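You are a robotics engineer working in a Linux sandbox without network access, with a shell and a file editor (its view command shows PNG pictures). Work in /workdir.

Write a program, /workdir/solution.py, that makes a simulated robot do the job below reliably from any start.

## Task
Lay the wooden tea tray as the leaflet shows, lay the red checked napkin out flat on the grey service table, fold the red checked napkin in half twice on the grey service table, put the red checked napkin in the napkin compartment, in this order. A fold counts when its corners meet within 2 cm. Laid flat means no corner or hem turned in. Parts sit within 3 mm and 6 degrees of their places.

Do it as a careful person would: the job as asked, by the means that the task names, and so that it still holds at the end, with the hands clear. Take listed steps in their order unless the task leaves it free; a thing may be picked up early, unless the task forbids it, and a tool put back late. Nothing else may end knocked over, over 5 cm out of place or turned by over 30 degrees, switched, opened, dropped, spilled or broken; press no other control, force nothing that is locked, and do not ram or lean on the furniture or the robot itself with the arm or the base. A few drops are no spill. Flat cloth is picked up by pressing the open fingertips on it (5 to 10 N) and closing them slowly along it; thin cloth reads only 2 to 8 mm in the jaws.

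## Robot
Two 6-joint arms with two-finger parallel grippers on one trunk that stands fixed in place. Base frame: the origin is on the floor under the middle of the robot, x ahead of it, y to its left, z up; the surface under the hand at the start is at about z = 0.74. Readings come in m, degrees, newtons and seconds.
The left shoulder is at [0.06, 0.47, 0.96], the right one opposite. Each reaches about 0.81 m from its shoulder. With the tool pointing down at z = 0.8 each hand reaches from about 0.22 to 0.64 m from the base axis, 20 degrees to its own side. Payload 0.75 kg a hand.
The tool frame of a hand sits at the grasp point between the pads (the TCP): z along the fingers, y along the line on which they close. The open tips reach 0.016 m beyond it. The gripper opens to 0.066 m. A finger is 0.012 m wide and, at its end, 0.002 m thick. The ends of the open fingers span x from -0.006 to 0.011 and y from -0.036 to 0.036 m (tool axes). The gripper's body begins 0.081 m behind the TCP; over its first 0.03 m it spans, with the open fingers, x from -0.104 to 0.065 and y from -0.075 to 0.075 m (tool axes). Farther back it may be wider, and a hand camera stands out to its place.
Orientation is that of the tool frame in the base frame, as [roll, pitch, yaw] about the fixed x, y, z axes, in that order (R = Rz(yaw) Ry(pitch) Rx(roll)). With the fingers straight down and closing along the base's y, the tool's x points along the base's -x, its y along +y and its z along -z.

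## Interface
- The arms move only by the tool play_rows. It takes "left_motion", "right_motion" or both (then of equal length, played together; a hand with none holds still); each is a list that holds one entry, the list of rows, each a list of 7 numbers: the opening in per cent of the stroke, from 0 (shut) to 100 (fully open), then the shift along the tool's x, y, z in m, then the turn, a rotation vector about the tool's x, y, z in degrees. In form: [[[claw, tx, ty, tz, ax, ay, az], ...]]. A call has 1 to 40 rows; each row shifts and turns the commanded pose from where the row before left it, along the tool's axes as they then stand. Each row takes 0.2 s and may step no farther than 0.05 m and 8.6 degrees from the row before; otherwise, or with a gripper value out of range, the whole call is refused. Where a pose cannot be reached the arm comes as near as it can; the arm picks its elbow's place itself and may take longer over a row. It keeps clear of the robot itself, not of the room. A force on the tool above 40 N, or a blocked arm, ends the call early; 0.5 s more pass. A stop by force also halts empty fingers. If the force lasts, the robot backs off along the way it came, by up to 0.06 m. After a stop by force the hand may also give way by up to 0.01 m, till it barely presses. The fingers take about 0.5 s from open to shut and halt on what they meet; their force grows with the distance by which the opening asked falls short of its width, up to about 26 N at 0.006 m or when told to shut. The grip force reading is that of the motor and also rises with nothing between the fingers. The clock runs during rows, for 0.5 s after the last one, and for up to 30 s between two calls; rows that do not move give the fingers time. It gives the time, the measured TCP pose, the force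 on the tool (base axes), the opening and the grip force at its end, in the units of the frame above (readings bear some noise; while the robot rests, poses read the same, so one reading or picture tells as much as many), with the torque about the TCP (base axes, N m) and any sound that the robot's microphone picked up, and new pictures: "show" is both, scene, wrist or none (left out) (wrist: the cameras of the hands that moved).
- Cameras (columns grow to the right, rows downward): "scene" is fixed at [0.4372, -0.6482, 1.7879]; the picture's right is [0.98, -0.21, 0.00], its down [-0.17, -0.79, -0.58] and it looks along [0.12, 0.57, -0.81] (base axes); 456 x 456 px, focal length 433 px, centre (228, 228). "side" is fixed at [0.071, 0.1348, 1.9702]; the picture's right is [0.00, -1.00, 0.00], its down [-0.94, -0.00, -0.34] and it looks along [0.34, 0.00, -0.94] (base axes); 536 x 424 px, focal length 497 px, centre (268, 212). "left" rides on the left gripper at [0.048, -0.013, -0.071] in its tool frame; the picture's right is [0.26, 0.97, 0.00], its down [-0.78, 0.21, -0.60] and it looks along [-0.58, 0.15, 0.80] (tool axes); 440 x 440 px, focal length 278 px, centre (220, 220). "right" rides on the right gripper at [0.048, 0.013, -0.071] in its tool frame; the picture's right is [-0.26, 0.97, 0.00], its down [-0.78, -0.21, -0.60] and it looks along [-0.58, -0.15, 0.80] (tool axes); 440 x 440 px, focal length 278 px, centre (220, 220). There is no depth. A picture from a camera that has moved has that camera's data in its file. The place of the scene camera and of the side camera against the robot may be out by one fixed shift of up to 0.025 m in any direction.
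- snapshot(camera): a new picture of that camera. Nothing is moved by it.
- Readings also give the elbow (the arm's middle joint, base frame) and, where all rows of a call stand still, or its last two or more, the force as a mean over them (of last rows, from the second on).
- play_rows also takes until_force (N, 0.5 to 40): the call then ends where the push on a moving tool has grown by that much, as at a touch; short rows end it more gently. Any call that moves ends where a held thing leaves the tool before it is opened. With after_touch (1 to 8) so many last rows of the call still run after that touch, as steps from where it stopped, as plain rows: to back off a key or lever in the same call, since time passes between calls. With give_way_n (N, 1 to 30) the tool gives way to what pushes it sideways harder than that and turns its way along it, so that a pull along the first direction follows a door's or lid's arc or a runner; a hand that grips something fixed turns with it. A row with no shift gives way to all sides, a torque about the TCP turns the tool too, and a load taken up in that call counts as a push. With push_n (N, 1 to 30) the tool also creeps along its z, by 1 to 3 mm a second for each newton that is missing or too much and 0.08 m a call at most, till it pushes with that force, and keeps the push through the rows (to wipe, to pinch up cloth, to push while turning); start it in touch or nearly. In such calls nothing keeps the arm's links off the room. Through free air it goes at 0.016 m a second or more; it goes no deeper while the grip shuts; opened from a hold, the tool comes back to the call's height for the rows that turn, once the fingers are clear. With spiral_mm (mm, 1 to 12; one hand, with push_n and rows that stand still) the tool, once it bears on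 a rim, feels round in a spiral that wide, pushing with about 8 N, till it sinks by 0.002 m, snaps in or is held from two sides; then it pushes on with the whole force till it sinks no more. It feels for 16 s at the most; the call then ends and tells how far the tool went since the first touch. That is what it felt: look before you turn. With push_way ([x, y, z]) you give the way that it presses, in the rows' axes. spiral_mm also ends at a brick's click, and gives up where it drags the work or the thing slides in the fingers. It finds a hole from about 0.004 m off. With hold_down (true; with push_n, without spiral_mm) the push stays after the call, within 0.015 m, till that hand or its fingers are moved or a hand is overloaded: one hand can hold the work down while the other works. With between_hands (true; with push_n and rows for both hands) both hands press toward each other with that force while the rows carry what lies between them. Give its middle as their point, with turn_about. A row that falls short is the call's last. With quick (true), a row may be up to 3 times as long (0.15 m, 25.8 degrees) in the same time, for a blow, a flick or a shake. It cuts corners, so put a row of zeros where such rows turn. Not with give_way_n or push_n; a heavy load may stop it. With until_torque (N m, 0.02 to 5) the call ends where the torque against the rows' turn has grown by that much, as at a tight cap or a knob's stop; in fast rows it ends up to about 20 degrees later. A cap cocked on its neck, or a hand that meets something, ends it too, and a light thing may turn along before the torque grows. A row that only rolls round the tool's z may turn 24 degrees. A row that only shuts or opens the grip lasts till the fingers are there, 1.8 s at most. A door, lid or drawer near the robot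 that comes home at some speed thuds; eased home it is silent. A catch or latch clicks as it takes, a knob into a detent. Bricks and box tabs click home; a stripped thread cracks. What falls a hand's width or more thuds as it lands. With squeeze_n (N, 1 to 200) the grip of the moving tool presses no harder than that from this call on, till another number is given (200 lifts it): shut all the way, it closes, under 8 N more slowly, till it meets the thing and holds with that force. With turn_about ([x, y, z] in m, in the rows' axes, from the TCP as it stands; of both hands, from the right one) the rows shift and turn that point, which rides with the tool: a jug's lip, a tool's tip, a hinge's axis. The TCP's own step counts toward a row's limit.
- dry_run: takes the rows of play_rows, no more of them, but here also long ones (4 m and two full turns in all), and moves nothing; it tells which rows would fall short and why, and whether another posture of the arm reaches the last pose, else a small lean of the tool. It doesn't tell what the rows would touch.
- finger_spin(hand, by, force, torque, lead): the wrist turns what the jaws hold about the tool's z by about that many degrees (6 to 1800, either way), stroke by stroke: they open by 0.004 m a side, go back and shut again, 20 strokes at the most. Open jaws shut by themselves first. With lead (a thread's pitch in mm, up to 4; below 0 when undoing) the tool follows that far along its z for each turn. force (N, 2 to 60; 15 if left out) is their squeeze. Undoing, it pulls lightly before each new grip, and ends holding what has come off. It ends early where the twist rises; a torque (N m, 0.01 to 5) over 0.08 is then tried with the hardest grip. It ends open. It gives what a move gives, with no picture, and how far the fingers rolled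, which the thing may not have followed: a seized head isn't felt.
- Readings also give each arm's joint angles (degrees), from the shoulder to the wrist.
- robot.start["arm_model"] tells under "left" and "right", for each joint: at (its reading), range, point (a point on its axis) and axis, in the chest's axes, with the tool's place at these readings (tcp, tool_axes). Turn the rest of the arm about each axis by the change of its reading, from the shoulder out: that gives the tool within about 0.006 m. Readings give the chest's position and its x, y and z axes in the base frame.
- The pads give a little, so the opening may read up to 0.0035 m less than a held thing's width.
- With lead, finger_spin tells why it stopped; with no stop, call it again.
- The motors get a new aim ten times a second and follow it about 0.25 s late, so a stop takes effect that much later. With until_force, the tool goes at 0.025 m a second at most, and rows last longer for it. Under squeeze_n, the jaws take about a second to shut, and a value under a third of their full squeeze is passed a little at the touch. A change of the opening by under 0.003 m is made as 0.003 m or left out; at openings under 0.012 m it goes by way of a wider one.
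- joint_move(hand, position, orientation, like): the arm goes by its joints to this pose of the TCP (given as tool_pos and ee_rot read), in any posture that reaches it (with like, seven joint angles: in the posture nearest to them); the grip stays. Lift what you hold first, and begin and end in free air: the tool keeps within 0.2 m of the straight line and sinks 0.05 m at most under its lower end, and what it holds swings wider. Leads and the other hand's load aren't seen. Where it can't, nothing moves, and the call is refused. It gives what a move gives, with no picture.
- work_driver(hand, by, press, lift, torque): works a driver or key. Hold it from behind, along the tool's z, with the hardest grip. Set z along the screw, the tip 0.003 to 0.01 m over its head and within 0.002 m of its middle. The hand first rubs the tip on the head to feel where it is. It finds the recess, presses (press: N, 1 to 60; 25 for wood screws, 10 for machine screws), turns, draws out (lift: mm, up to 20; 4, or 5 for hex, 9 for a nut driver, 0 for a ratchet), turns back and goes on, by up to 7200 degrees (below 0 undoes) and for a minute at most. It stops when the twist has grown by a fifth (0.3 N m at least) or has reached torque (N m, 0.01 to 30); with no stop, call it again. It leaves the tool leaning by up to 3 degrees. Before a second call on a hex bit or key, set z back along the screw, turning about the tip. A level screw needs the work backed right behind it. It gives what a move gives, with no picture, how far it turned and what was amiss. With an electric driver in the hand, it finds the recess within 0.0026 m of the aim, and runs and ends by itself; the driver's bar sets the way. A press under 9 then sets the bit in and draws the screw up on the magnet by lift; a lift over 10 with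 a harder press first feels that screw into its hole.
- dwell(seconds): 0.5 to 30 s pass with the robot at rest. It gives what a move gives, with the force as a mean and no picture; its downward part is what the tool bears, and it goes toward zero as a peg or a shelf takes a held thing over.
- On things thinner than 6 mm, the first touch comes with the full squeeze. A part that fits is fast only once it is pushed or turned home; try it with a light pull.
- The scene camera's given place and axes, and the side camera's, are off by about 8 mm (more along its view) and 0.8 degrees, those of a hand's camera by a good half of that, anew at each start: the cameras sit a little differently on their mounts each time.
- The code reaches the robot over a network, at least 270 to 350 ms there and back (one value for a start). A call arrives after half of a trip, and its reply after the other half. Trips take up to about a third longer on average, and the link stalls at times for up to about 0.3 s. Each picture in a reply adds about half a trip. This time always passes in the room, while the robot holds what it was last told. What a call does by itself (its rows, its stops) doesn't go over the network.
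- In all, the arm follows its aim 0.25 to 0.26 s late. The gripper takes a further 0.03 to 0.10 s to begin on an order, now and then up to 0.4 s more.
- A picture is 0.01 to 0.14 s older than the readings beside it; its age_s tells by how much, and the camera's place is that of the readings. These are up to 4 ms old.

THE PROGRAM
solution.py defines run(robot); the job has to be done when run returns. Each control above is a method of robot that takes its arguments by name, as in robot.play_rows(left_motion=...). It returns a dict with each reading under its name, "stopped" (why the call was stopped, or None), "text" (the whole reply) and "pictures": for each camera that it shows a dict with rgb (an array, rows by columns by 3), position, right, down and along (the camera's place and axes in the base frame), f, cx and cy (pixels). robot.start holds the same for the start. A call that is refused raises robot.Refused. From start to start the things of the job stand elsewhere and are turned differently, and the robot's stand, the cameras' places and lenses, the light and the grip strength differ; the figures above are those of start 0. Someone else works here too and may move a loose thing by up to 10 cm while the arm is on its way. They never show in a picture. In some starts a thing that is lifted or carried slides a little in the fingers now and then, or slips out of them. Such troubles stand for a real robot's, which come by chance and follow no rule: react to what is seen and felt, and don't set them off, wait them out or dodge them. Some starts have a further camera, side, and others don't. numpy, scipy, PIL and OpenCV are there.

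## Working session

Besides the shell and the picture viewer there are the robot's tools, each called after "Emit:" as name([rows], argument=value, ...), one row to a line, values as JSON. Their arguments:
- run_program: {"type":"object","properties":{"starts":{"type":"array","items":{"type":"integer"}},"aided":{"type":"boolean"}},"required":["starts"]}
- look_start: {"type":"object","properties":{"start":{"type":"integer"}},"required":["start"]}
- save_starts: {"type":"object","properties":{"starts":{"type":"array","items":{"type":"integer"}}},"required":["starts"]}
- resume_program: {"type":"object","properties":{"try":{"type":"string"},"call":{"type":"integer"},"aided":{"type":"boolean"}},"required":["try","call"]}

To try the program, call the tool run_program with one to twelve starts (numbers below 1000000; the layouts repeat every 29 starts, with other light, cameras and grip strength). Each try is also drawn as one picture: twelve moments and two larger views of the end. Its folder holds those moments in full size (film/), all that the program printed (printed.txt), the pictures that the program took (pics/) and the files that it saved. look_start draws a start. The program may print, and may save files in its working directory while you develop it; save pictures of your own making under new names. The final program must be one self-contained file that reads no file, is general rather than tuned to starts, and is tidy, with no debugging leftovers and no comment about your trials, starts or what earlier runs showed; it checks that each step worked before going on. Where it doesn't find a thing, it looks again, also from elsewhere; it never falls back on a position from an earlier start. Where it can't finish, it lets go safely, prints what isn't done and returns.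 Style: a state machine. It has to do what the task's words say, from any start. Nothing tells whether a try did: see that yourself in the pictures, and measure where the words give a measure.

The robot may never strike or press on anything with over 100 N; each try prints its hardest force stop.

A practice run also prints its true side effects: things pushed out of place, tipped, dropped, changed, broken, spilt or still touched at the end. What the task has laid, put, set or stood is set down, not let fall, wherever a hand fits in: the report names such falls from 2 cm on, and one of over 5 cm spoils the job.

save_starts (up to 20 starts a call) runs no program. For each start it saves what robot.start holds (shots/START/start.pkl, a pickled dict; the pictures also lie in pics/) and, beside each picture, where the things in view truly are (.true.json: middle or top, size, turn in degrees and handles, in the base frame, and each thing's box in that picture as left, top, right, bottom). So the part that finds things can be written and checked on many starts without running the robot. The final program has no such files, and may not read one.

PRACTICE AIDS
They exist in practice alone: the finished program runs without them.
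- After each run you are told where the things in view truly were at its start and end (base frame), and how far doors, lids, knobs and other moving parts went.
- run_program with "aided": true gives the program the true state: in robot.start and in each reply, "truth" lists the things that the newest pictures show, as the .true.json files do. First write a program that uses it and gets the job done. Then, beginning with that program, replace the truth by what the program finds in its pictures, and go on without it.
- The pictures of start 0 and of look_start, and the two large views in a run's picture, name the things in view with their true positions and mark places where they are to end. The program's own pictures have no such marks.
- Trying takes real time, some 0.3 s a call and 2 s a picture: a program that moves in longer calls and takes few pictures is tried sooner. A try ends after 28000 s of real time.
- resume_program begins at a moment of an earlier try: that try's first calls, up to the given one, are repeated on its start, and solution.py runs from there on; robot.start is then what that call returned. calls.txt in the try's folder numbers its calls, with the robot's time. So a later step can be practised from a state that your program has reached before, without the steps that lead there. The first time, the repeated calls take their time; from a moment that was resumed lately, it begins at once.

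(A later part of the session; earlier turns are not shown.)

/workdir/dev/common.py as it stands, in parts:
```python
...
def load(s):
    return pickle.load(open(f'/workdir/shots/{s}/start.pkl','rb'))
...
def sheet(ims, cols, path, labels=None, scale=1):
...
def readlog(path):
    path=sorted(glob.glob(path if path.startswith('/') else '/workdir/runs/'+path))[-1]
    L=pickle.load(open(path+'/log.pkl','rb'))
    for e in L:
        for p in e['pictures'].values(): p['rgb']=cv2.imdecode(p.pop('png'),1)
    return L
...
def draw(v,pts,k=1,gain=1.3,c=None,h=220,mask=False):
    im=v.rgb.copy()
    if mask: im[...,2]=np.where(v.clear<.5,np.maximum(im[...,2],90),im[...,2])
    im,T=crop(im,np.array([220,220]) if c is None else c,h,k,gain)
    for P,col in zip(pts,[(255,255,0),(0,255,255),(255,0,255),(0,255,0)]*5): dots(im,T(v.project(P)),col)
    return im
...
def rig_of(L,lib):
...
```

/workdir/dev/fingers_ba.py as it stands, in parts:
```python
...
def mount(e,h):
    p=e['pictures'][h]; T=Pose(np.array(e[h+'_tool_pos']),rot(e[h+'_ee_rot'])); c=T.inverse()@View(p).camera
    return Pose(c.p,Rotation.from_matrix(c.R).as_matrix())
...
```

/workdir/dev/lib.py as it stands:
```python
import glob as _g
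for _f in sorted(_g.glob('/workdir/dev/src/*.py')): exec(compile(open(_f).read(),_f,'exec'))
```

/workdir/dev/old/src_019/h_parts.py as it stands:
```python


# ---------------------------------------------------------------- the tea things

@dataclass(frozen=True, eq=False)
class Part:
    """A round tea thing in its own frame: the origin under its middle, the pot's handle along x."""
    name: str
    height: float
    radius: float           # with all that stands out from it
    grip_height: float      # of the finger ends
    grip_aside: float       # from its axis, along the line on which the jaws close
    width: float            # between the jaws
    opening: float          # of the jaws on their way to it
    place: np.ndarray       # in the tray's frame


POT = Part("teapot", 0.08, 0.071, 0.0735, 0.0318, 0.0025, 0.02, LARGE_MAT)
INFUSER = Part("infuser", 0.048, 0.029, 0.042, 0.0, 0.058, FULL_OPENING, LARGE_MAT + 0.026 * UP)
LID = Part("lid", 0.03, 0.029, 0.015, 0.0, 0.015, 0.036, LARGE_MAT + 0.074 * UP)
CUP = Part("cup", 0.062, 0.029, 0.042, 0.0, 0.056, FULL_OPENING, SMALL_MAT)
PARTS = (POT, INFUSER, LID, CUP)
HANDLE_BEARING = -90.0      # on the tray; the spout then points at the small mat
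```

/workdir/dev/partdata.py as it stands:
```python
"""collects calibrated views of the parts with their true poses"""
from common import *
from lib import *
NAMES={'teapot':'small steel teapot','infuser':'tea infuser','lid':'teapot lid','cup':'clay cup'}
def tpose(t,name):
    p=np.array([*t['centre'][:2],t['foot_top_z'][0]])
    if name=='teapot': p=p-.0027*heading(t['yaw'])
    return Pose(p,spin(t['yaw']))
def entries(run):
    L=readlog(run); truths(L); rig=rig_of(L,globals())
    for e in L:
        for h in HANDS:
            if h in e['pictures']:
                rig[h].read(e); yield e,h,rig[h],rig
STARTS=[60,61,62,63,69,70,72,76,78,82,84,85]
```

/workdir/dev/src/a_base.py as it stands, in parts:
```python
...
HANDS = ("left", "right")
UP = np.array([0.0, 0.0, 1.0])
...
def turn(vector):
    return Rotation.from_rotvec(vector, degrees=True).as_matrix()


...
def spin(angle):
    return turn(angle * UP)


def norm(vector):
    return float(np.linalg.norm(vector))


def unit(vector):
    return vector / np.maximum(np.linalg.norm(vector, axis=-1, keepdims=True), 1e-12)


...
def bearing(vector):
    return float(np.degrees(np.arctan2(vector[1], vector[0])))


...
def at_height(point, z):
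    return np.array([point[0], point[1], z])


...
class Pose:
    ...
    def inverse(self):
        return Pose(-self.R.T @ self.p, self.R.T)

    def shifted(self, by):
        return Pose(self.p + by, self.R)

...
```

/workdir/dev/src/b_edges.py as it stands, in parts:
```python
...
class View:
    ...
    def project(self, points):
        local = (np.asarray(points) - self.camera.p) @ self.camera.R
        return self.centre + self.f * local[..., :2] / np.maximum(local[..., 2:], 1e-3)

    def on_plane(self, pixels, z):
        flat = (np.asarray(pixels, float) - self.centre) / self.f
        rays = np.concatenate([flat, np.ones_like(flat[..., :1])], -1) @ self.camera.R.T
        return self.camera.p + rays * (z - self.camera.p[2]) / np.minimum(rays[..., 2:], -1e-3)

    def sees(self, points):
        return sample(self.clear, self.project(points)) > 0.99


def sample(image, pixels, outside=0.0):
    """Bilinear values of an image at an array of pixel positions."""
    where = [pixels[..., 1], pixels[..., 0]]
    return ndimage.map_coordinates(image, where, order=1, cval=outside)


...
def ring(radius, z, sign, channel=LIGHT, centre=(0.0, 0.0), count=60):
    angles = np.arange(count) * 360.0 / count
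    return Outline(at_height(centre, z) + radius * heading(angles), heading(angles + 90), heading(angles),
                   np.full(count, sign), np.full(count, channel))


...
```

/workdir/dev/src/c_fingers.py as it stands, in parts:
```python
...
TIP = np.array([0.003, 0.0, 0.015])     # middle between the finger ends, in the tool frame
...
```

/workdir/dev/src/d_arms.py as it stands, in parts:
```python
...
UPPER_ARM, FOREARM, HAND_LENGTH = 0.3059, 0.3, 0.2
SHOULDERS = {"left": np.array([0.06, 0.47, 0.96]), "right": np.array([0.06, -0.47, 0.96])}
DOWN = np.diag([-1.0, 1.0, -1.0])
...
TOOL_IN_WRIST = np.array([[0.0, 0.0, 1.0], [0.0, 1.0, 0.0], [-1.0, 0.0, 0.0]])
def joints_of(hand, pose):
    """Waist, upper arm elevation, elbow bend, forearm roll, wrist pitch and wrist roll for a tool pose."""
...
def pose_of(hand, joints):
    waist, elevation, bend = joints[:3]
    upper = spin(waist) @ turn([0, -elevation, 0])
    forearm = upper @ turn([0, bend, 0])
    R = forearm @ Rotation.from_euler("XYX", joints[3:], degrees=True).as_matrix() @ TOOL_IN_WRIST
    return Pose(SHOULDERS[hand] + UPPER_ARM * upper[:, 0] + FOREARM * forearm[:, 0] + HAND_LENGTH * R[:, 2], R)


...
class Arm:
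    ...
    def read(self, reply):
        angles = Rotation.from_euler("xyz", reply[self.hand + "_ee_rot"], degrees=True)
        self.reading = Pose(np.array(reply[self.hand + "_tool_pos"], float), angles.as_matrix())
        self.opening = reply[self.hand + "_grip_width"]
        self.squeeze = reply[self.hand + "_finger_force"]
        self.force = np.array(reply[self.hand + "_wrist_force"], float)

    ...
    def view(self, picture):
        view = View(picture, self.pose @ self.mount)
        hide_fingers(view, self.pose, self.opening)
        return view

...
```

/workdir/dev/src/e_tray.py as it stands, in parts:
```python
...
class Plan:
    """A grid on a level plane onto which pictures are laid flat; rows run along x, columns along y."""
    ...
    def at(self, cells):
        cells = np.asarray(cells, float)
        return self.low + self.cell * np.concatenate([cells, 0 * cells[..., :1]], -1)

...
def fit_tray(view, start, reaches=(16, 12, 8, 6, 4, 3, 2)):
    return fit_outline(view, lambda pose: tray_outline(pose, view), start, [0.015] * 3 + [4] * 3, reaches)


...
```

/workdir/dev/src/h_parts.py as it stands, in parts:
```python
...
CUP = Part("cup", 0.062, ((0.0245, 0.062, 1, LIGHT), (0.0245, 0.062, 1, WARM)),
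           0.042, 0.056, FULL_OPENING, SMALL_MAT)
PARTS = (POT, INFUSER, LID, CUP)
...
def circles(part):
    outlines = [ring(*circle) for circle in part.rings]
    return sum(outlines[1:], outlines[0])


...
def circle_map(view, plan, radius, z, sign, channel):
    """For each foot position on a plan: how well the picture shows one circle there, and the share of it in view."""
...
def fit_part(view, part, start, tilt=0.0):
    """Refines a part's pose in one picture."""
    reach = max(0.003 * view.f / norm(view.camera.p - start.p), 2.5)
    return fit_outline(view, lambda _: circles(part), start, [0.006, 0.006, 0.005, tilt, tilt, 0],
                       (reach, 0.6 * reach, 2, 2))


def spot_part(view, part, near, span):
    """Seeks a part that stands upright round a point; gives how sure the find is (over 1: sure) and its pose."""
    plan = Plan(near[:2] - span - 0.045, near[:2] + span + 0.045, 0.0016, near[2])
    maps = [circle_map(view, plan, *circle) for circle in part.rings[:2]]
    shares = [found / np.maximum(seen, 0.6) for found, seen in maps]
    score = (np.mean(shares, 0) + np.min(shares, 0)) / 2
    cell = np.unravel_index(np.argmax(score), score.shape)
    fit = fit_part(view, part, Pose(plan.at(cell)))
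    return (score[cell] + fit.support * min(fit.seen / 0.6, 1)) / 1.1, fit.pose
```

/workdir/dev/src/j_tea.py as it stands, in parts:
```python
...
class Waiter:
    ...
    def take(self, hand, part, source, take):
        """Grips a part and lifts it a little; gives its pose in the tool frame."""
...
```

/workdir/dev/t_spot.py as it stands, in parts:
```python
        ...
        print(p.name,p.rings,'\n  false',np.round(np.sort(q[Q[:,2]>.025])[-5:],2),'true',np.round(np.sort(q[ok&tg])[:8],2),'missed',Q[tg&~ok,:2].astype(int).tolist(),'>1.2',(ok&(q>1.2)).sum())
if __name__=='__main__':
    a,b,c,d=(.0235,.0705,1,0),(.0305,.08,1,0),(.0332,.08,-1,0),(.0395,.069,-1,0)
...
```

```bash
cd /workdir/dev; cat > t_near.py <<'E'
import sys,glob
from partdata import *
R=[]
for run in sorted(glob.glob('/workdir/runs/020_*')):
    prev=None
    for e,h,arm,rig in entries(run):
        w=e['tag'].split()
        if len(w)!=3 or w[2]!='reach': continue
        part=[p for p in PARTS if p.name==w[1]][0]; v=arm.view(e['pictures'][h]); t=e['T'][NAMES[w[1]]]; P=tpose(t,w[1])
        d=norm(v.camera.p-P([0,0,part.height]))
        if d>.3 or t['tilt']>2 or not v.sees(P([[0,0,part.height]]))[0]: continue
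        c,pose=spot_part(v,part,P.p+[.002,-.002,0],.012)
        sl=np.degrees(np.arccos(unit(v.camera.p-P([0,0,part.height]))[2]))
        R.append((run[-3:],e['n'],h,w[1],d,sl,c,*(pose.p-P.p)*1000))
for name in NAMES:
  for near in (0,1):
    A=np.array([r[4:] for r in R if r[3]==name and (r[4]<.17)==near])
    if len(A): print(name,near,len(A),'cert',np.percentile(A[:,2],[0,10,50]).round(2),'med',np.median(A[:,3:],0).round(1),'mad',np.median(np.abs(A[:,3:]-np.median(A[:,3:],0)),0).round(1))
for r in R:
    if r[6]<1.15 or abs(r[9])>3.5 or norm(r[7:9])>6: print(r[:4],np.round(r[4:],2))
E
python3 t_near.py
```

```text
teapot 0 100 cert [0.53 1.33 1.48] med [-0.3  0.3 -0.8] mad [0.8 1.2 0.3]
teapot 1 75 cert [0.3  0.81 1.47] med [-0.3  0.1 -0.1] mad [1.  1.  0.4]
infuser 0 30 cert [1.26 1.3  1.73] med [-1.  -0.1  0.8] mad [1.4 1.7 1.2]
infuser 1 27 cert [1.13 1.36 1.63] med [-1.  -0.2  0.7] mad [1.  2.1 1.2]
lid 0 11 cert [1.44 1.44 1.6 ] med [-2.2 -0.7  0.7] mad [1.  1.3 0.8]
lid 1 10 cert [1.37 1.4  1.64] med [-1.8 -1.1  0.1] mad [0.7 1.1 0.9]
cup 0 16 cert [0.42 1.28 1.54] med [-1.   0.4 -1.1] mad [0.6 0.8 0.7]
cup 1 16 cert [0.34 1.16 1.57] med [-1.6  0.5  0.2] mad [0.6 1.2 0.6]
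('118', 127, 'left', 'infuser') [ 0.21 20.68  1.77 -2.38  1.97  4.39]
('118', 128, 'left', 'infuser') [ 0.14 22.03  1.66 -2.71  2.08  5.04]
('118', 163, 'left', 'lid') [ 0.21 20.98  1.66 -4.33  1.86  5.41]
('118', 166, 'left', 'lid') [ 0.27 41.41  1.44 -3.85  0.63  3.76]
('118', 167, 'left', 'lid') [ 0.14 23.21  1.65 -4.88  0.27  4.63]
('119', 14, 'left', 'teapot') [ 0.14 58.24  0.85  0.42  0.38  1.63]
('119', 16, 'left', 'teapot') [ 0.14 56.19  0.76  1.19  0.23  1.13]
('119', 18, 'left', 'teapot') [ 0.14 56.68  0.86  0.69  0.39  1.46]
('119', 24, 'left', 'teapot') [ 0.14 56.91  0.77  1.39  0.29  0.85]
('119', 26, 'left', 'teapot') [  0.14  57.58   0.56 -17.18   2.34   3.99]
('119', 28, 'left', 'teapot') [ 0.14 56.38  0.83  1.76  0.01  0.61]
('119', 34, 'left', 'teapot') [ 0.14 57.1   0.85  0.64  0.1   1.51]
('119', 36, 'left', 'teapot') [ 0.14 56.62  0.79  0.79  0.28  1.18]
('119', 38, 'left', 'teapot') [ 0.14 56.4   0.87  0.15  0.26  1.85]
('119', 44, 'left', 'teapot') [ 0.14 56.76  0.81  0.97  0.26  1.28]
('119', 46, 'left', 'teapot') [ 0.14 56.15  0.82  0.5   0.49  1.55]
('119', 48, 'left', 'teapot') [ 0.14 56.74  0.81 -0.39  0.63  2.09]
('120', 15, 'left', 'teapot') [ 0.13 50.56  1.11 -0.82 -2.37 -1.38]
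('120', 148, 'left', 'lid') [ 0.21 21.83  1.56 -2.73 -0.69 -5.44]
('120', 149, 'left', 'lid') [ 0.13 21.99  1.37 -1.99 -1.35 -5.58]
('120', 181, 'left', 'cup') [  0.2   22.46   0.42 -46.05  28.42  -0.36]
('120', 182, 'left', 'cup') [  0.12  22.17   0.34 -47.08  27.89  -0.41]
('121', 213, 'left', 'cup') [ 0.2  21.72  1.23 -0.12  2.08 -7.01]
('121', 214, 'left', 'cup') [ 0.13 22.01  1.05 -2.44  1.97  0.88]
('121', 228, 'right', 'cup') [ 0.13 17.    1.28 -1.76 -1.66  3.85]
('123', 17, 'left', 'teapot') [ 0.2  21.65  0.66 -9.35  5.76  2.34]
('123', 18, 'left', 'teapot') [  0.13  22.66   0.3   41.55 -53.52  -1.99]
('123', 129, 'left', 'infuser') [  0.2   22.47   1.41  -3.14   5.74 -10.38]
('123', 130, 'left', 'infuser') [ 0.13 24.2   1.13 -3.    5.4  -7.79]
('127', 14, 'left', 'teapot') [ 0.21 21.84  1.54 -3.5  -5.88 -1.25]
('127', 15, 'left', 'teapot') [ 0.15 21.7   1.51 -2.77 -6.12  0.86]
('127', 131, 'left', 'infuser') [ 0.2  23.43  1.59 -6.1  -2.21 -6.01]
('127', 132, 'left', 'infuser') [ 0.14 22.55  1.56 -6.27 -2.41 -3.42]
('130', 149, 'right', 'infuser') [ 0.14 20.48  1.68 -0.2   2.38  3.55]
('130', 181, 'right', 'lid') [ 0.22 21.75  1.57 -1.28  1.31  3.77]
('130', 218, 'right', 'cup') [ 0.13 25.25  1.29 -1.01  0.47  6.19]
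('134', 28, 'right', 'teapot') [ 0.21 28.43  1.56  9.35  0.69  0.03]
('134', 29, 'right', 'teapot') [ 0.13 22.87  1.48  8.68  0.52  0.5 ]
('134', 122, 'right', 'infuser') [ 0.21 20.64  1.68  8.71  0.58  2.31]
('134', 123, 'right', 'infuser') [ 0.13 17.69  1.48  8.32  0.61  1.91]
('136', 17, 'left', 'teapot') [ 0.2  22.87  0.53 -8.93  3.21 -2.78]
('136', 18, 'left', 'teapot') [ 0.13 21.57  1.25 -3.64  0.01 -4.11]
('136', 129, 'left', 'infuser') [  0.2   23.28   1.38  -6.84  -3.51 -10.23]
('136', 130, 'left', 'infuser') [ 0.12 23.95  1.23 -7.74 -3.74 -6.7 ]
('140', 15, 'left', 'teapot') [ 0.2  22.79  1.33 -2.86 -0.58 -5.66]
('140', 16, 'left', 'teapot') [ 0.13 20.59  1.21 -2.8  -0.81 -4.67]
('140', 215, 'left', 'cup') [ 0.2  22.42  1.33 -2.24 -0.62 -6.89]
('140', 216, 'left', 'cup') [ 0.13 21.35  1.27 -2.59 -1.11 -5.05]
('142', 133, 'right', 'infuser') [ 0.21 26.01  1.73 -0.96  0.99  4.06]
('142', 134, 'right', 'infuser') [ 0.14 26.24  1.56 -0.75  1.13  4.66]
('144', 35, 'right', 'teapot') [  0.13  19.94   0.42  42.35 -54.61   0.28]
```

```bash
cd /workdir/dev; python3 - <<'E'
from partdata import *
for s in (134,142,127):
    L=readlog(f'020_start{s}'); rig=rig_of(L,globals()); print(s,'tray',rig.tray.p,bearing(rig.tray.R[:,0]),[t['centre'] for e in L for t in e.get('truth',[]) if t['name']=='wooden tea tray'][0])
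    seen=False
    for e in L:
        if e['tag'] in('right infuser carry','right infuser set','check infuser') or (e['tag']=='check teapot'):
            rig['right'].read(e); T={t['name']:t for t in e.get('truth',[])}
            f=lambda n:(np.round(tpose(T[NAMES[n]],n).p*1000,1),T[NAMES[n]]['tilt']) if NAMES[n] in T else None
            if e['call']=='play_rows' and rig['right'].pose.p[2]<.93: print(e['n'],e['tag'],np.round(rig['right'].pose(TIP)*1000,1),f('teapot'),f('infuser') if 'inf' in e['tag'] else '',e['right_wrist_force'])
E
```

```text
134 tray [ 0.4407 -0.2575  0.74  ] -0.5611102895854925 [0.438, -0.255, 0.753]
131 right infuser carry [ 542.2 -293.5  880.7] (array([ 541.1, -290.3,  748. ]), 0) (array([ 538., -291.,  836.]), 1) [-6.0, -1.1, -0.2]
132 right infuser set [ 547.2 -294.   875.2] (array([ 541.1, -290.3,  748. ]), 0) (array([ 544., -291.,  830.]), 1) [1.0, 0.3, 0.7]
133 right infuser set [ 545.9 -293.7  869.8] (array([ 541.1, -290.3,  748. ]), 0) (array([ 542., -291.,  825.]), 1) [0.7, 0.3, 0.6]
134 right infuser set [ 545.7 -293.5  867.4] (array([ 541.1, -290.3,  748. ]), 0) (array([ 542., -291.,  822.]), 1) [4.2, 1.1, -0.6]
135 right infuser set [ 547.8 -291.8  833.2] (array([ 548.2, -287.3,  748. ]), 0) (array([ 549., -288.,  784.]), 12) [2.1, -0.1, 3.4]
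136 right infuser set [ 547.1 -291.8  831.9] (array([ 548.2, -287.3,  748. ]), 0) (array([ 549., -287.,  773.]), 0) [1.2, 0.3, 1.0]
137 right infuser set [ 546.2 -292.   856.3] (array([ 548.2, -287.3,  748. ]), 0) (array([ 549., -287.,  773.]), 0) [1.3, -0.3, -3.1]
142 tray [ 0.4876 -0.3043  0.74  ] -0.001596866662130135 [0.488, -0.305, 0.753]
142 right infuser carry [ 589.4 -339.4  878.3] (array([ 592. , -341.3,  748. ]), 0) (array([ 590., -339.,  834.]), 3) [-6.8, -2.1, -1.0]
143 right infuser set [ 591.9 -339.8  872.6] (array([ 592. , -341.3,  748. ]), 0) (array([ 594., -340.,  829.]), 1) [6.1, 1.7, -0.1]
144 right infuser set [ 590.8 -341.8  869.2] (array([ 592. , -341.3,  748. ]), 0) (array([ 593., -342.,  826.]), 1) [6.4, 1.5, -1.2]
145 right infuser set [ 589.2 -342.9  864.7] (array([ 592. , -341.3,  748. ]), 0) (array([ 591., -343.,  822.]), 0) [-3.8, -1.5, 0.3]
146 right infuser set [ 589.  -341.2  865. ] (array([ 592. , -341.3,  748. ]), 0) (array([ 591., -341.,  822.]), 1) [-1.5, -0.1, -1.6]
147 right infuser set [ 593.4 -341.6  866.1] (array([ 592. , -341.3,  748. ]), 0) (array([ 595., -341.,  823.]), 1) [1.2, 0.4, -0.1]
148 right infuser set [ 591.2 -340.1  865.5] (array([ 592. , -341.3,  748. ]), 0) (array([ 593., -340.,  822.]), 1) [1.0, -0.4, 0.3]
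149 right infuser set [ 593.  -341.1  831. ] (array([ 598. , -340.3,  748. ]), 0) (array([ 599., -340.,  782.]), 12) [-0.5, -0.7, 7.8]
150 right infuser set [ 593.2 -342.6  831.8] (array([ 599.1, -341.3,  748. ]), 0) (array([ 599., -342.,  773.]), 0) [-2.8, -1.2, 0.5]
151 right infuser set [ 591.3 -343.2  852. ] (array([ 599.1, -341.3,  748. ]), 0) (array([ 599., -342.,  773.]), 0) [-0.1, -0.7, -2.1]
152 check infuser [ 562.9 -336.   912.9] (array([ 599.1, -341.3,  748. ]), 0) (array([ 599., -342.,  773.]), 0) [-6.4, -1.9, -1.1]
127 tray [ 0.3858 -0.306   0.74  ] -0.3460818183623303 [0.388, -0.305, 0.753]
49 check teapot [ 467.6 -346.4  912.2] (array([ 486.1, -336.3,  748. ]), 0)  [4.8, 1.0, 0.1]
70 check teapot [ 467.5 -346.1  912.1] (array([ 486. , -338.3,  748. ]), 0)  [4.2, 1.2, -1.5]
89 check teapot [ 466.7 -346.1  913.7] (array([ 490. , -338.3,  748. ]), 0)  [4.3, 0.5, -1.4]
109 check teapot [ 467.9 -345.3  913.6] (array([ 487.8, -339.3,  748. ]), 0)  [3.7, 1.3, -0.3]
129 check teapot [ 467.6 -346.1  912.8] (array([ 491. , -336.3,  748. ]), 0)  [4.3, 1.3, -0.2]
155 right infuser carry [ 487.  -338.3  882.6] (array([ 491. , -336.3,  748. ]), 0) (array([ 487., -337.,  838.]), 1) [-4.5, -1.2, -1.3]
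156 right infuser set [ 491.1 -339.5  873.6] (array([ 491. , -336.3,  748. ]), 0) (array([ 492., -338.,  829.]), 0) [0.1, -1.1, 1.3]
157 right infuser set [ 491.5 -338.   870. ] (array([ 491. , -336.3,  748. ]), 0) (array([ 492., -337.,  825.]), 0) [-0.8, 0.3, 1.0]
158 right infuser set [ 492.2 -337.1  868. ] (array([ 491. , -336.3,  748. ]), 0) (array([ 493., -336.,  823.]), 1) [1.5, 0.3, 0.6]
159 right infuser set [ 492.1 -337.1  867.7] (array([ 491. , -336.3,  748. ]), 0) (array([ 493., -336.,  823.]), 1) [-0.1, -0.4, 0.5]
160 right infuser set [ 490.5 -337.8  866. ] (array([ 491. , -336.3,  748. ]), 0) (array([ 491., -336.,  821.]), 0) [-1.8, 0.5, 0.6]
161 right infuser set [ 492.5 -338.6  866. ] (array([ 491. , -336.3,  748. ]), 0) (array([ 493., -337.,  821.]), 0) [3.4, 0.6, -0.4]
162 right infuser set [ 493.7 -338.2  829.8] (array([ 497. , -337.3,  748. ]), 0) (array([ 496., -337.,  784.]), 4) [0.0, 0.8, 2.3]
163 right infuser set [ 494.1 -338.6  829.7] (array([ 497. , -337.3,  748. ]), 0) (array([ 498., -336.,  773.]), 0) [1.4, -0.8, 5.0]
164 right infuser set [ 494.  -338.2  855.2] (array([ 497. , -336.3,  748. ]), 0) (array([ 498., -336.,  773.]), 0) [0.4, 0.3, -2.3]
165 check infuser [ 466.5 -342.2  906.8] (array([ 497. , -336.3,  748. ]), 0) (array([ 498., -336.,  773.]), 0) [3.8, 0.8, -1.2]
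```

```bash
cd /workdir/dev; cat > jit.py <<'E'
import sys,glob
from partdata import *
from scipy.spatial.transform import Rotation as Rot
D=[]
for run in sorted(glob.glob('/workdir/runs/020_*')):
    L=pickle.load(open(run+'/log.pkl','rb'))
    rd=lambda e,h:Pose(np.array(e[h+'_tool_pos']),Rot.from_euler('xyz',e[h+'_ee_rot'],degrees=True).as_matrix())
    for h in HANDS:
        cmd=rd(L[0],h); prev=L[0]; ok=False
        for e in L[1:]:
            if e['call']!='play_rows': continue
            rows=e['kw'].get(h+'_motion'); c0=cmd; path=[cmd]
            if rows:
                for r in rows[0]: cmd=cmd@Pose(np.array(r[1:4]),turn(r[4:])); path.append(cmd)
            D.append(dict(run=run[-3:],h=h,n=e['n'],tag=e['tag'],moved=bool(rows),rows=len(path)-1,c0=c0,c1=cmd,r0=rd(prev,h),r1=rd(e,h),stop=e['stopped'],path=path,F=e[h+'_wrist_force']))
            if e['stopped'] and rows: cmd=rd(e,h)
            prev=e
pickle.dump([{k:((v.p,v.R) if isinstance(v,Pose) else [(x.p,x.R) for x in v] if k=='path' else v) for k,v in d.items()} for d in D],open('jit.pkl','wb'))
for name,sel in (('idle',lambda d:not d['moved']),('zero',lambda d:d['moved'] and norm(d['c1'].p-d['c0'].p)<1e-6)):
    A=np.array([np.r_[(d['r1'].p-d['r0'].p)*1000,joints_of(d['h'],d['r1'])-joints_of(d['h'],d['r0'])] for d in D if sel(d)])
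    print(name,len(A),'rms',A.std(0).round(2),'mean',A.mean(0).round(2),'med abs',np.median(np.abs(A),0).round(2))
for d in D:
    if d['run']=='142' and d['h']=='right' and 140<=d['n']<=151:
        J=lambda P:joints_of('right',P)
        print(d['n'],d['rows'],'dcmd',(J(d['c1'])-J(d['c0'])).round(2),'dq',(J(d['r1'])-J(d['r0'])).round(2),'lag',(J(d['c1'])-J(d['r1'])).round(2))
E
python3 jit.py
```

```text
idle 2679 rms [0.21 0.11 0.12 0.02 0.03 0.04 0.02 0.03 0.04] mean [-0.08 -0.    0.01  0.    0.02  0.01 -0.    0.    0.  ] med abs [0.   0.   0.   0.   0.01 0.   0.   0.   0.  ]
zero 348 rms [0.78 0.85 1.44 0.09 0.14 0.17 0.16 0.21 0.18] mean [-0.14 -0.08 -0.68 -0.   -0.06  0.03 -0.02 -0.05  0.02] med abs [0.4  0.4  0.4  0.03 0.05 0.06 0.09 0.11 0.07]
140 1 dcmd [0. 0. 0. 0. 0. 0.] dq [ 0.01 -0.09 -0.24  0.    0.15  0.  ] lag [-0.13 -0.13  0.57 -0.29 -0.5  -0.12]
141 4 dcmd [ 0.37  3.7   0.09 -0.34  1.59  0.33] dq [ 0.16  1.97  0.58 -0.32  1.63  0.27] lag [ 0.08  1.6   0.08 -0.3  -0.54 -0.07]
142 23 dcmd [-40.11  13.87  13.44   0.38   2.17  -0.  ] dq [-40.06  16.04  14.72   1.02   1.43  -0.43] lag [ 0.03 -0.58 -1.2  -0.94  0.2   0.37]
143 2 dcmd [ 0.86  2.71  4.3  -2.94 -5.02  1.6 ] dq [ 0.78  0.91  3.07 -2.58 -4.52  1.67] lag [ 0.11  1.23  0.03 -1.31 -0.3   0.3 ]
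144 2 dcmd [-0.33  0.04  0.72 -0.07 -0.57 -0.24] dq [-0.18  0.1   0.84 -0.01 -0.74 -0.04] lag [-0.04  1.16 -0.09 -1.38 -0.13  0.1 ]
145 2 dcmd [ 0.12 -1.77  0.05 -0.08 -0.12 -0.08] dq [-0.   -0.35  0.22 -0.18  0.04 -0.29] lag [ 0.08 -0.25 -0.26 -1.27 -0.28  0.3 ]
146 2 dcmd [ 0.17  0.83 -0.18  0.38 -0.41  0.46] dq [ 0.04 -0.02 -0.1   0.41  0.05  0.02] lag [ 0.21  0.59 -0.34 -1.3  -0.74  0.74]
147 2 dcmd [ 0.02 -0.35  0.35 -0.59 -0.65  0.27] dq [ 0.04  0.05  0.04 -0.62 -1.13  0.3 ] lag [ 0.19  0.19 -0.03 -1.27 -0.26  0.71]
148 2 dcmd [-0.07 -0.52  0.15  0.63  0.8  -0.14] dq [ 0.01 -0.01  0.03  0.57  0.41 -0.01] lag [ 0.11 -0.32  0.09 -1.21  0.13  0.58]
149 9 dcmd [-0.18 -2.87  2.62 -0.79 -5.59  0.4 ] dq [ 0.03 -2.75  2.14 -0.66 -5.04  0.45] lag [-0.09 -0.43  0.57 -1.34 -0.42  0.52]
150 3 dcmd [0. 0. 0. 0. 0. 0.] dq [-0.17  0.02 -0.14  0.04  0.26 -0.1 ] lag [ 0.08 -0.45  0.71 -1.38 -0.68  0.63]
151 3 dcmd [ 0.09  3.62 -2.34  0.47  4.03 -0.47] dq [ 0.05  1.54 -1.44 -0.07  3.62  0.09] lag [ 0.12  1.62 -0.18 -0.84 -0.26  0.06]
```

```bash
cd /workdir/dev; python3 - <<'E'
from partdata import *
ims=[];lab=[]
for s,ns in ((144,(34,35)),(123,(17,18)),(136,(17,18)),(119,(14,)),(120,(181,))):
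  for e,h,arm,rig in entries(f'020_start{s}'):
    if e['n'] in ns:
        name=e['tag'].split()[1]; part=[p for p in PARTS if p.name==name][0]
        v=arm.view(e['pictures'][h]); P=tpose(e['T'][NAMES[name]],name); d=norm(v.camera.p-P([0,0,.07])); hh=.052*278/d
        ims.append(draw(v,[P(circles(part).points[::4])],k=185/hh,c=v.project(P([0,0,part.height-.005])),h=hh)); lab.append(f"{s} {e['n']} {e['tag']}")
sheet(ims,4,'/workdir/view/a.png',lab)
E
grep -E "near teapot|near cup" ../runs/020_start{123,136,120}/out.txt | head -20
```

```text
../runs/020_start123/out.txt:   near teapot 1.46 [0.2 0.1 2.1] cost 0.1
../runs/020_start123/out.txt:   near teapot 1.52 [-0.2 -0.2  0.8] cost 0.6
../runs/020_start123/out.txt:   near teapot 1.51 [-0.5  0.   0.6] cost 0.7
../runs/020_start123/out.txt:   near teapot 1.41 [-0.1 -0.1  0.4] cost 0.8
../runs/020_start123/out.txt:   near teapot 1.45 [-0.4 -0.4  1. ] cost 0.8
../runs/020_start123/out.txt:   near teapot 1.47 [-0.4 -0.1  0.5] cost 0.8
../runs/020_start136/out.txt:   near teapot 1.43 [ 0.1 -0.4  2.7] cost 0.0
../runs/020_start136/out.txt:   near teapot 1.44 [-0.7 -0.1  0.5] cost 0.8
../runs/020_start136/out.txt:   near teapot 1.51 [-0.1  0.3  1.1] cost 0.7
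../runs/020_start136/out.txt:   near teapot 1.42 [-0.1  0.   0.4] cost 0.6
../runs/020_start136/out.txt:   near teapot 1.46 [-0.1 -0.1  0.5] cost 0.8
../runs/020_start136/out.txt:   near teapot 1.47 [0.3 0.  0.4] cost 0.8
../runs/020_start120/out.txt:   near teapot 1.28 [-1.  -0.2  0.6] cost 5.8
../runs/020_start120/out.txt:   near teapot 1.51 [-0.5  0.2  0.5] cost 1.9
../runs/020_start120/out.txt:   near teapot 1.51 [-0.3  0.6  0.8] cost 0.7
../runs/020_start120/out.txt:   near teapot 1.49 [-0.4  0.2  1.1] cost 0.7
../runs/020_start120/out.txt:   near teapot 1.55 [-0.7  0.4  0.8] cost 0.6
../runs/020_start120/out.txt:   near teapot 1.53 [-0.1  0.5  1.1] cost 0.6
../runs/020_start120/out.txt:   near cup 1.61 [-1.  -0.3  2.1] cost 0.0
../runs/020_start120/out.txt:   near cup 1.66 [-0.7 -0.5  1.5] cost 0.3
```

View /workdir/view/a.png

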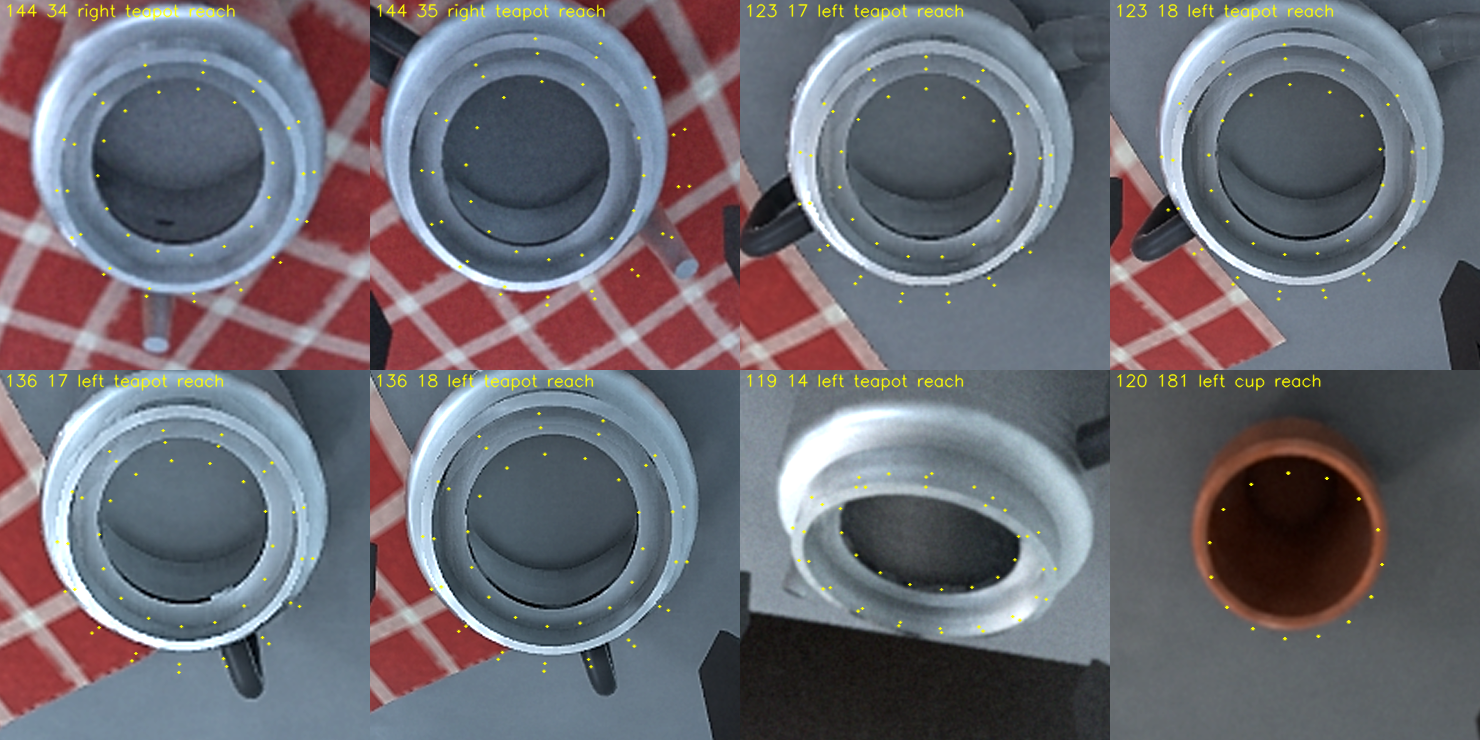

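```bash
cd /workdir/dev; python3 - <<'E'
import re
p='src/h_parts.py'; s=open(p).read()
a=s.index('def spot_part')
s=s[:a]+'''def colour_fits(view, part, pose):
    """Whether a find has the part's colour inside its first circle and on the rim round it: clay, or grey."""
    radius, z = part.rings[0][:2]
    points = pose(np.concatenate([ring(share * radius, z, 1).points for share in (0.8, 1.06)]))
    pixels = view.project(points[view.sees(points)])
    red, green = (sample(view.rgb[..., k].astype(float), pixels) + 8 for k in (0, 1))
    return len(pixels) > 0 and (np.percentile(red / green, 25) > 1.35) == (part is CUP)


def spot_part(view, part, near, span, rises=(-0.01, -0.005, 0.0, 0.005, 0.01)):
    """Seeks a part that stands upright round a point; gives how sure the find is (over 1: sure) and its pose."""
    best = (-np.inf, None)
    for rise in rises:
        centre = view.on_plane(view.project(near + part.rings[0][1] * UP), near[2] + part.rings[0][1] + rise)
        plan = Plan(centre[:2] - span - 0.04, centre[:2] + span + 0.04, 0.0016, near[2] + rise)
        maps = [circle_map(view, plan, *circle) for circle in part.rings[:2]]
        shares = [found / np.maximum(seen, 0.6) for found, seen in maps]
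        score = (np.mean(shares, 0) + np.min(shares, 0)) / 2 - (np.abs(plan.points - centre)[..., :2].max(-1) > span)
        cell = np.unravel_index(np.argmax(score), score.shape)
        if score[cell] > best[0]:
            best = score[cell], Pose(plan.at(cell))
    fit = fit_part(view, part, best[1])
    return (best[0] + fit.support * min(fit.seen / 0.6, 1)) / 1.1 * colour_fits(view, part, fit.pose), fit.pose
'''
open(p,'w').write(s)
E
time python3 t_near.py 2>&1 | awk 'NR<=8 || $0 ~ /'"'"'119/ || 1' | awk 'NR<=8{print;next} {if ($8<1.15) print}' | head -40
```

```text
teapot 0 100 cert [1.17 1.46 1.54] med [-0.2  0.3 -0.9] mad [0.9 1.2 0.4]
teapot 1 75 cert [0.7  0.87 1.47] med [-0.3 -0.4 -0.2] mad [1.7 1.  0.2]
infuser 0 30 cert [1.3  1.5  1.73] med [-0.8 -0.1  0.7] mad [1.3 1.7 1.2]
infuser 1 27 cert [1.08 1.46 1.64] med [-0.8  0.   0.6] mad [1.1 2.  1.2]
lid 0 11 cert [1.42 1.44 1.63] med [-2.2 -0.7  0.7] mad [1.  1.1 0.9]
lid 1 10 cert [1.38 1.56 1.66] med [-1.8 -1.1  0.1] mad [0.7 1.1 0.9]
cup 0 16 cert [1.51 1.56 1.61] med [-0.9  0.3 -1.5] mad [0.6 0.7 0.7]
cup 1 16 cert [1.16 1.42 1.6 ] med [-1.5  0.3 -0.2] mad [0.6 1.  0.7]
('119', 14, 'left', 'teapot') [ 0.14 58.24  0.87  2.69 -0.34 -0.12]
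('119', 16, 'left', 'teapot') [ 0.14 56.19  0.77  6.03 -1.73 -2.49]
('119', 18, 'left', 'teapot') [ 0.14 56.68  0.85  3.06 -0.53 -0.26]
('119', 24, 'left', 'teapot') [ 0.14 56.91  0.7  15.02 -4.62 -8.84]
('119', 26, 'left', 'teapot') [ 0.14 57.58  0.88  2.67 -0.06 -0.97]
('119', 28, 'left', 'teapot') [ 0.14 56.38  0.91  2.73 -0.35 -0.15]
('119', 34, 'left', 'teapot') [ 0.14 57.1   0.83  3.16 -0.91 -0.15]
('119', 36, 'left', 'teapot') [ 0.14 56.62  0.87  2.36 -0.22 -0.1 ]
('119', 38, 'left', 'teapot') [ 0.14 56.4   0.88  2.71 -0.46 -0.36]
('119', 44, 'left', 'teapot') [ 0.14 56.76  0.72 12.59 -3.7  -7.42]
('119', 46, 'left', 'teapot') [ 0.14 56.15  0.85  3.17 -0.5  -0.52]
('119', 48, 'left', 'teapot') [ 0.14 56.74  0.79  3.92 -0.94 -1.18]
('136', 159, 'right', 'infuser') [ 0.14 21.81  1.08  3.8   0.97 -6.85]
real	0m13.769s
user	0m13.726s
sys	0m0.232s
```

```bash
cd /workdir/dev; cat > ba_data.py <<'E'
import sys,glob
from partdata import *
OUT={}
for run in sorted(glob.glob('/workdir/runs/020_*')):
    S=[]
    for e,h,arm,rig in entries(run):
        w=e['tag'].split(); v=arm.view(e['pictures'][h])
        if e['n']==0: continue
        add=lambda name,key,P,fit:S.append(dict(n=e['n'],tag=e['tag'],h=h,name=name,key=key,true=(P.p,P.R),est=(fit.pose.p,fit.pose.R),reading=(arm.reading.p,arm.reading.R),f=v.f,c=v.centre,pts=fit.points,edges=fit.edges,normal=fit.normal))
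        if e['tag'] in('start','check teapot','check cup'):
            fit=fit_tray(v,rig.tray,(8,6,4,3,2))
            if fit.support>(.8 if e['tag']=='start' else .6) and fit.seen>.3: add('tray','tray',Pose(at_height(e['T']['wooden tea tray']['centre'],.74)),fit)
        elif arm.opening>.06 and (e['tag']=='survey parts' or w[-1]=='reach'):
            for part in PARTS:
                t=e['T'][NAMES[part.name]]; P=tpose(t,part.name)
                if t['tilt']>1 or P.p[2]>.743 or not v.sees(P([[0,0,part.height]]))[0] or norm(v.camera.p-P.p)>.42: continue
                c,pose=spot_part(v,part,P.p,.012)
                if c>1.2:
                    fit=fit_part(v,part,pose); add(part.name,(part.name,*np.round(P.p[:2]/.004).astype(int)),P,fit)
    OUT[run[-3:]]=dict(S=S,cal={h:(rig[h].offsets,rig[h].shift,rig[h].mount.p,rig[h].mount.R) for h in HANDS})
    print(run[-3:],len(S),Counter((s['h'],s['name']=='tray') for s in S))
pickle.dump(OUT,open('ba.pkl','wb'))
E
time python3 ba_data.py; cat err_model.py | head -60 | cut -c1-220
```

```text
118 42 Counter({('left', False): 18, ('right', True): 12, ('right', False): 8, ('left', True): 4})
119 31 Counter({('left', False): 23, ('right', True): 5, ('left', True): 3})
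120 38 Counter({('left', False): 12, ('right', True): 11, ('right', False): 11, ('left', True): 4})
121 37 Counter({('left', False): 15, ('right', True): 10, ('right', False): 8, ('left', True): 4})
123 78 Counter({('left', False): 56, ('right', True): 10, ('right', False): 8, ('left', True): 4})
127 54 Counter({('left', False): 36, ('right', True): 10, ('left', True): 4, ('right', False): 4})
130 44 Counter({('left', False): 18, ('right', True): 13, ('right', False): 9, ('left', True): 4})
134 54 Counter({('left', False): 36, ('right', True): 9, ('right', False): 5, ('left', True): 4})
136 64 Counter({('left', False): 45, ('right', True): 10, ('right', False): 5, ('left', True): 4})
140 36 Counter({('left', False): 13, ('right', True): 10, ('right', False): 9, ('left', True): 4})
142 63 Counter({('left', False): 47, ('right', True): 9, ('right', False): 4, ('left', True): 3})
144 90 Counter({('left', False): 74, ('right', True): 7, ('right', False): 6, ('left', True): 3})
import io,contextlib
with contextlib.redirect_stdout(io.StringIO()): exec(open('tray_ba.py').read().split("sheet([")[0])
np.set_printoptions(precision=2)
def axes(q,am):
    R=np.eye(3); t=np.zeros(3); A=[]; O=[]
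    for j,J in enumerate(am['joints']):
        a=R@np.array(J['axis']); o=R@np.array(J['point'])+t; A.append(a); O.append(o)
        r=turn(a*(q[j]-J['at'])); R=r@R; t=r@(t-o)+o
    return np.array(A),np.array(O),R@np.array(am['tcp'])+t
out=[]
for s in sorted({d[0] for d in data}):
    L0=readlog('006_start'+s)[0]; am=L0['arm_model']['right']
    if s=='40': print(am)
    out.append((s,am,[(d[1]['right_joint angles'],d[1]['err'],d[3].p,d[3].R,d[1]['f'].support,d[1]['f'].seen) for d in data if d[0]==s]))
pickle.dump(out,open('/tmp/err.pkl','wb'))
real	0m22.869s
user	0m22.485s
sys	0m0.576s
```

```bash
cd /workdir/dev; cat > ba2.py <<'E'
import sys,time
from partdata import *
D=pickle.load(open('ba.pkl','rb'))
def rx(a,k):
    a=np.radians(a); c,s=np.cos(a),np.sin(a); R=np.zeros(a.shape+(3,3)); i,j=(k+1)%3,(k+2)%3
    R[...,k,k]=1; R[...,i,i]=c; R[...,j,j]=c; R[...,i,j]=-s; R[...,j,i]=s; return R
def fk(h,J):
    U=rx(J[:,0],2)@rx(-J[:,1],1); F=U@rx(J[:,2],1); R=F@rx(J[:,3],0)@rx(J[:,4],1)@rx(J[:,5],0)@TOOL_IN_WRIST
    return SHOULDERS[h]+UPPER_ARM*U[:,:,0]+FOREARM*F[:,:,0]+HAND_LENGTH*R[:,:,2],R
BASE=np.array([1,1,1,3,2,2,.006,.006,.006])
def model(name):
    sp=list(BASE); 
    if 'm' in name: sp+=[.4,.4,.4,.001,.001,.001]
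    if 'g' in name: sp+=[1.5,1.5,1.5]
    if 'k' in name: sp+=[.01]*6
    if 't' in name: sp+=[.5,.5]
    return np.array(sp)
def cams(h,J,x,name,mount):
    x=list(x); take=lambda n:np.array([x.pop(0) for _ in range(n)])
    off=take(6); sh=take(3); K=J+off; M=mount
    if 'm' in name: M=Pose(mount.p,mount.R@turn(take(3))).shifted(take(3))
    if 'g' in name:
        a=take(3); c1=np.cos(np.radians(J[:,1])); c2=np.cos(np.radians(J[:,1]-J[:,2])); c3=np.cos(np.radians(J[:,1]-J[:,2]-J[:,4]))
        K[:,1]+=a[0]*(c1+.5*c2+.15*c3-.8); K[:,2]+=a[1]*(c2+.3*c3-.9); K[:,4]+=a[2]*c3
    if 'k' in name: K+=take(6)*(J-[0,70,80,0,90,0])
    p,R=fk(h,K)
    if 't' in name: T=turn([*take(2),0]); p=SHOULDERS[h]+(p-SHOULDERS[h])@T.T; R=T@R
    return p+sh+R@M.p,R@M.R,p+sh,R
def solve(run,name,use,prior=True):
    d=D[run]; S=[s for s in d['S'] if use(s)]; keys=list(dict.fromkeys(s['key'] for s in S)); sp=model(name); n=len(sp)
    mounts={h:Pose(*d['cal'][h][2:]) for h in HANDS}; by={h:[s for s in S if s['h']==h] for h in HANDS}
    J={h:np.array([joints_of(h,Pose(*s['reading'])) for s in by[h]]) for h in HANDS}
    L0={k:[Pose(np.r_[s['est'][0][:2],s['true'][0][2]],spin(0)) for s in S if s['key']==k][0] for k in keys}
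    U={h:np.array([joints_of(h,Pose(p*[1,sd,1],DOWN)) for p in np.array([[0.3, 0.1, 0.8], [0.5, 0.15, 0.8], [0.3, 0.45, 0.8], [0.5, 0.4, 0.8]])]) for h,sd in zip(HANDS,(1,-1))}
    def marks(x): return {k:Pose(L0[k].p+[*.01*x[2*n+1+2*i:2*n+3+2*i],0],spin(x[2*n]) if k=='tray' else np.eye(3)) for i,k in enumerate(keys)}
    def res(x):
        M=marks(x); out=[x[:2*n],.1*x[2*n:]]
        for i,h in enumerate(HANDS):
            p,R,_,_=cams(h,J[h],x[i*n:i*n+n]*sp,name,mounts[h])
            for s,cp,cR in zip(by[h],p,R):
                l=(M[s['key']](s['pts'])-cp)@cR; m=np.sum((s['c']+s['f']*l[:,:2]/l[:,2:]-s['edges'])*s['normal'],1)
                out.append(m*(10 if s['name']=='tray' else W)/np.sqrt(len(m)))
            out.append(((cams(h,U[h],x[i*n:i*n+n]*sp,name,mounts[h])[2]-fk(h,U[h])[0])/.006).ravel())
        return np.concatenate(out)
    x=least_squares(res,np.zeros(2*n+1+2*len(keys)),max_nfev=10).x
    return {h:(x[i*n:i*n+n]*sp,mounts[h]) for i,h in enumerate(HANDS)},marks(x)
def errors(run,name,cal):
    """per sighting: where the calibrated camera puts the part, minus truth"""
    E=[]
    for s in D[run]['S']:
        h=s['h']; off,sh,mp,mR=D[run]['cal'][h]; J=joints_of(h,Pose(*s['reading']))
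        old=pose_of(h,J+off).shifted(sh)@Pose(mp,mR); p,R,_,_=cams(h,J[None],cal[h][0],name,cal[h][1])
        top=np.array([0,0,0.005 if s['name']=='tray' else [q for q in PARTS if q.name==s['name']][0].height])
        E.append(Pose(p[0],R[0])(old.inverse()(s['est'][0]+top))-s['true'][0]-top)
    return np.array(E)
W=5
def report(name,use,label):
    A=[];t=time.time()
    for run in D:
        cal,M=solve(run,name,use); E=errors(run,name,cal); S=D[run]['S']; P=np.array([s['true'][0] for s in S])
        hand=np.array([s['h']=='left' for s in S]); tray=np.array([s['name']=='tray' for s in S]); near=np.array([norm(np.array(s['reading'][0])-s['true'][0])<.25 for s in S])
        ok=near|tray; c=P[ok].mean(0); Mx=np.concatenate([np.c_[np.ones(len(P)),0*P[:,0],-(P-c)[:,1]],np.c_[0*P[:,0],np.ones(len(P)),(P-c)[:,0]]]); y=np.r_[E[:,0],E[:,1]]; k=np.r_[ok,ok]
        r=y-Mx@np.linalg.lstsq(Mx[k],y[k],rcond=None)[0]; E[:,0],E[:,1]=r.reshape(2,-1)
        g=lambda m:np.sqrt((E[m]**2).mean(0))*1000 if m.any() else np.full(3,np.nan)
        A.append(np.r_[g(hand&~tray&near),g(~hand&~tray&near),g(~hand&tray),g(hand&~tray&~near)])
    A=np.array(A); print('%-8s %-6s'%(label,name),np.sqrt(np.nanmean(A**2,0)).round(1).reshape(4,3).tolist(),'max',np.nanmax(A[:,:6]).round(1),'t %.1f'%((time.time()-t)/12))
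if __name__=='__main__':
    print('left near | right near | right tray | left far')
    for name in ('','m','g','k','t','mgkt'):
        report(name,lambda s:s['tag']=='start','tray')
    for name in ('','m','g','k','t','mg','mgkt'):
        report(name,lambda s:s['n']<260 and (s['name']!='tray' or s['tag']=='start'),'all')
E
time python3 ba2.py
```

```text
left near | right near | right tray | left far
tray            [[2.0, 1.9, 4.4], [2.3, 1.4, 2.1], [0.6, 0.8, 0.5], [2.7, 3.4, 8.3]] max 8.3 t 0.1
tray     m      [[1.7, 1.7, 3.2], [1.6, 1.2, 2.1], [0.5, 0.9, 0.4], [2.8, 2.3, 5.6]] max 8.9 t 0.1
tray     g      [[1.8, 1.7, 4.3], [1.9, 1.3, 2.1], [0.5, 0.7, 0.5], [4.1, 2.8, 8.6]] max 12.7 t 0.1
tray     k      [[2.0, 2.3, 2.8], [2.1, 1.3, 2.3], [0.7, 0.9, 0.5], [3.2, 2.9, 5.8]] max 6.9 t 0.1
tray     t      [[1.7, 1.6, 4.2], [1.9, 1.1, 2.0], [0.6, 0.7, 0.5], [2.6, 2.6, 6.9]] max 9.0 t 0.1
tray     mgkt   [[1.6, 1.4, 2.8], [1.4, 1.2, 2.0], [0.4, 0.5, 0.4], [3.0, 1.8, 5.8]] max 7.7 t 0.2
all             [[1.5, 1.1, 1.6], [1.4, 1.1, 1.7], [0.5, 0.8, 0.6], [2.3, 1.7, 4.2]] max 4.0 t 0.3
all      m      [[1.4, 1.4, 1.7], [1.3, 1.0, 1.7], [0.5, 0.8, 0.6], [2.2, 1.7, 4.0]] max 4.0 t 0.4
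all      g      [[1.4, 1.6, 1.5], [1.4, 1.2, 1.6], [0.5, 1.0, 0.5], [2.4, 2.1, 4.1]] max 4.0 t 0.4
all      k      [[1.5, 1.4, 1.6], [1.8, 1.2, 1.6], [0.7, 1.2, 0.6], [2.6, 2.1, 4.2]] max 4.3 t 0.5
all      t      [[1.4, 1.3, 1.4], [1.5, 1.1, 1.5], [0.5, 1.0, 0.5], [2.3, 1.8, 4.1]] max 3.9 t 0.3
all      mg     [[1.4, 1.5, 1.6], [1.4, 1.2, 1.6], [0.6, 0.8, 0.6], [2.2, 1.8, 3.9]] max 4.0 t 0.5
all      mgkt   [[1.5, 1.8, 1.3], [1.6, 1.4, 1.4], [0.7, 1.3, 0.4], [2.2, 2.0, 3.5]] max 4.1 t 0.8
real	0m48.642s
user	1m34.076s
sys	0m0.316s
```

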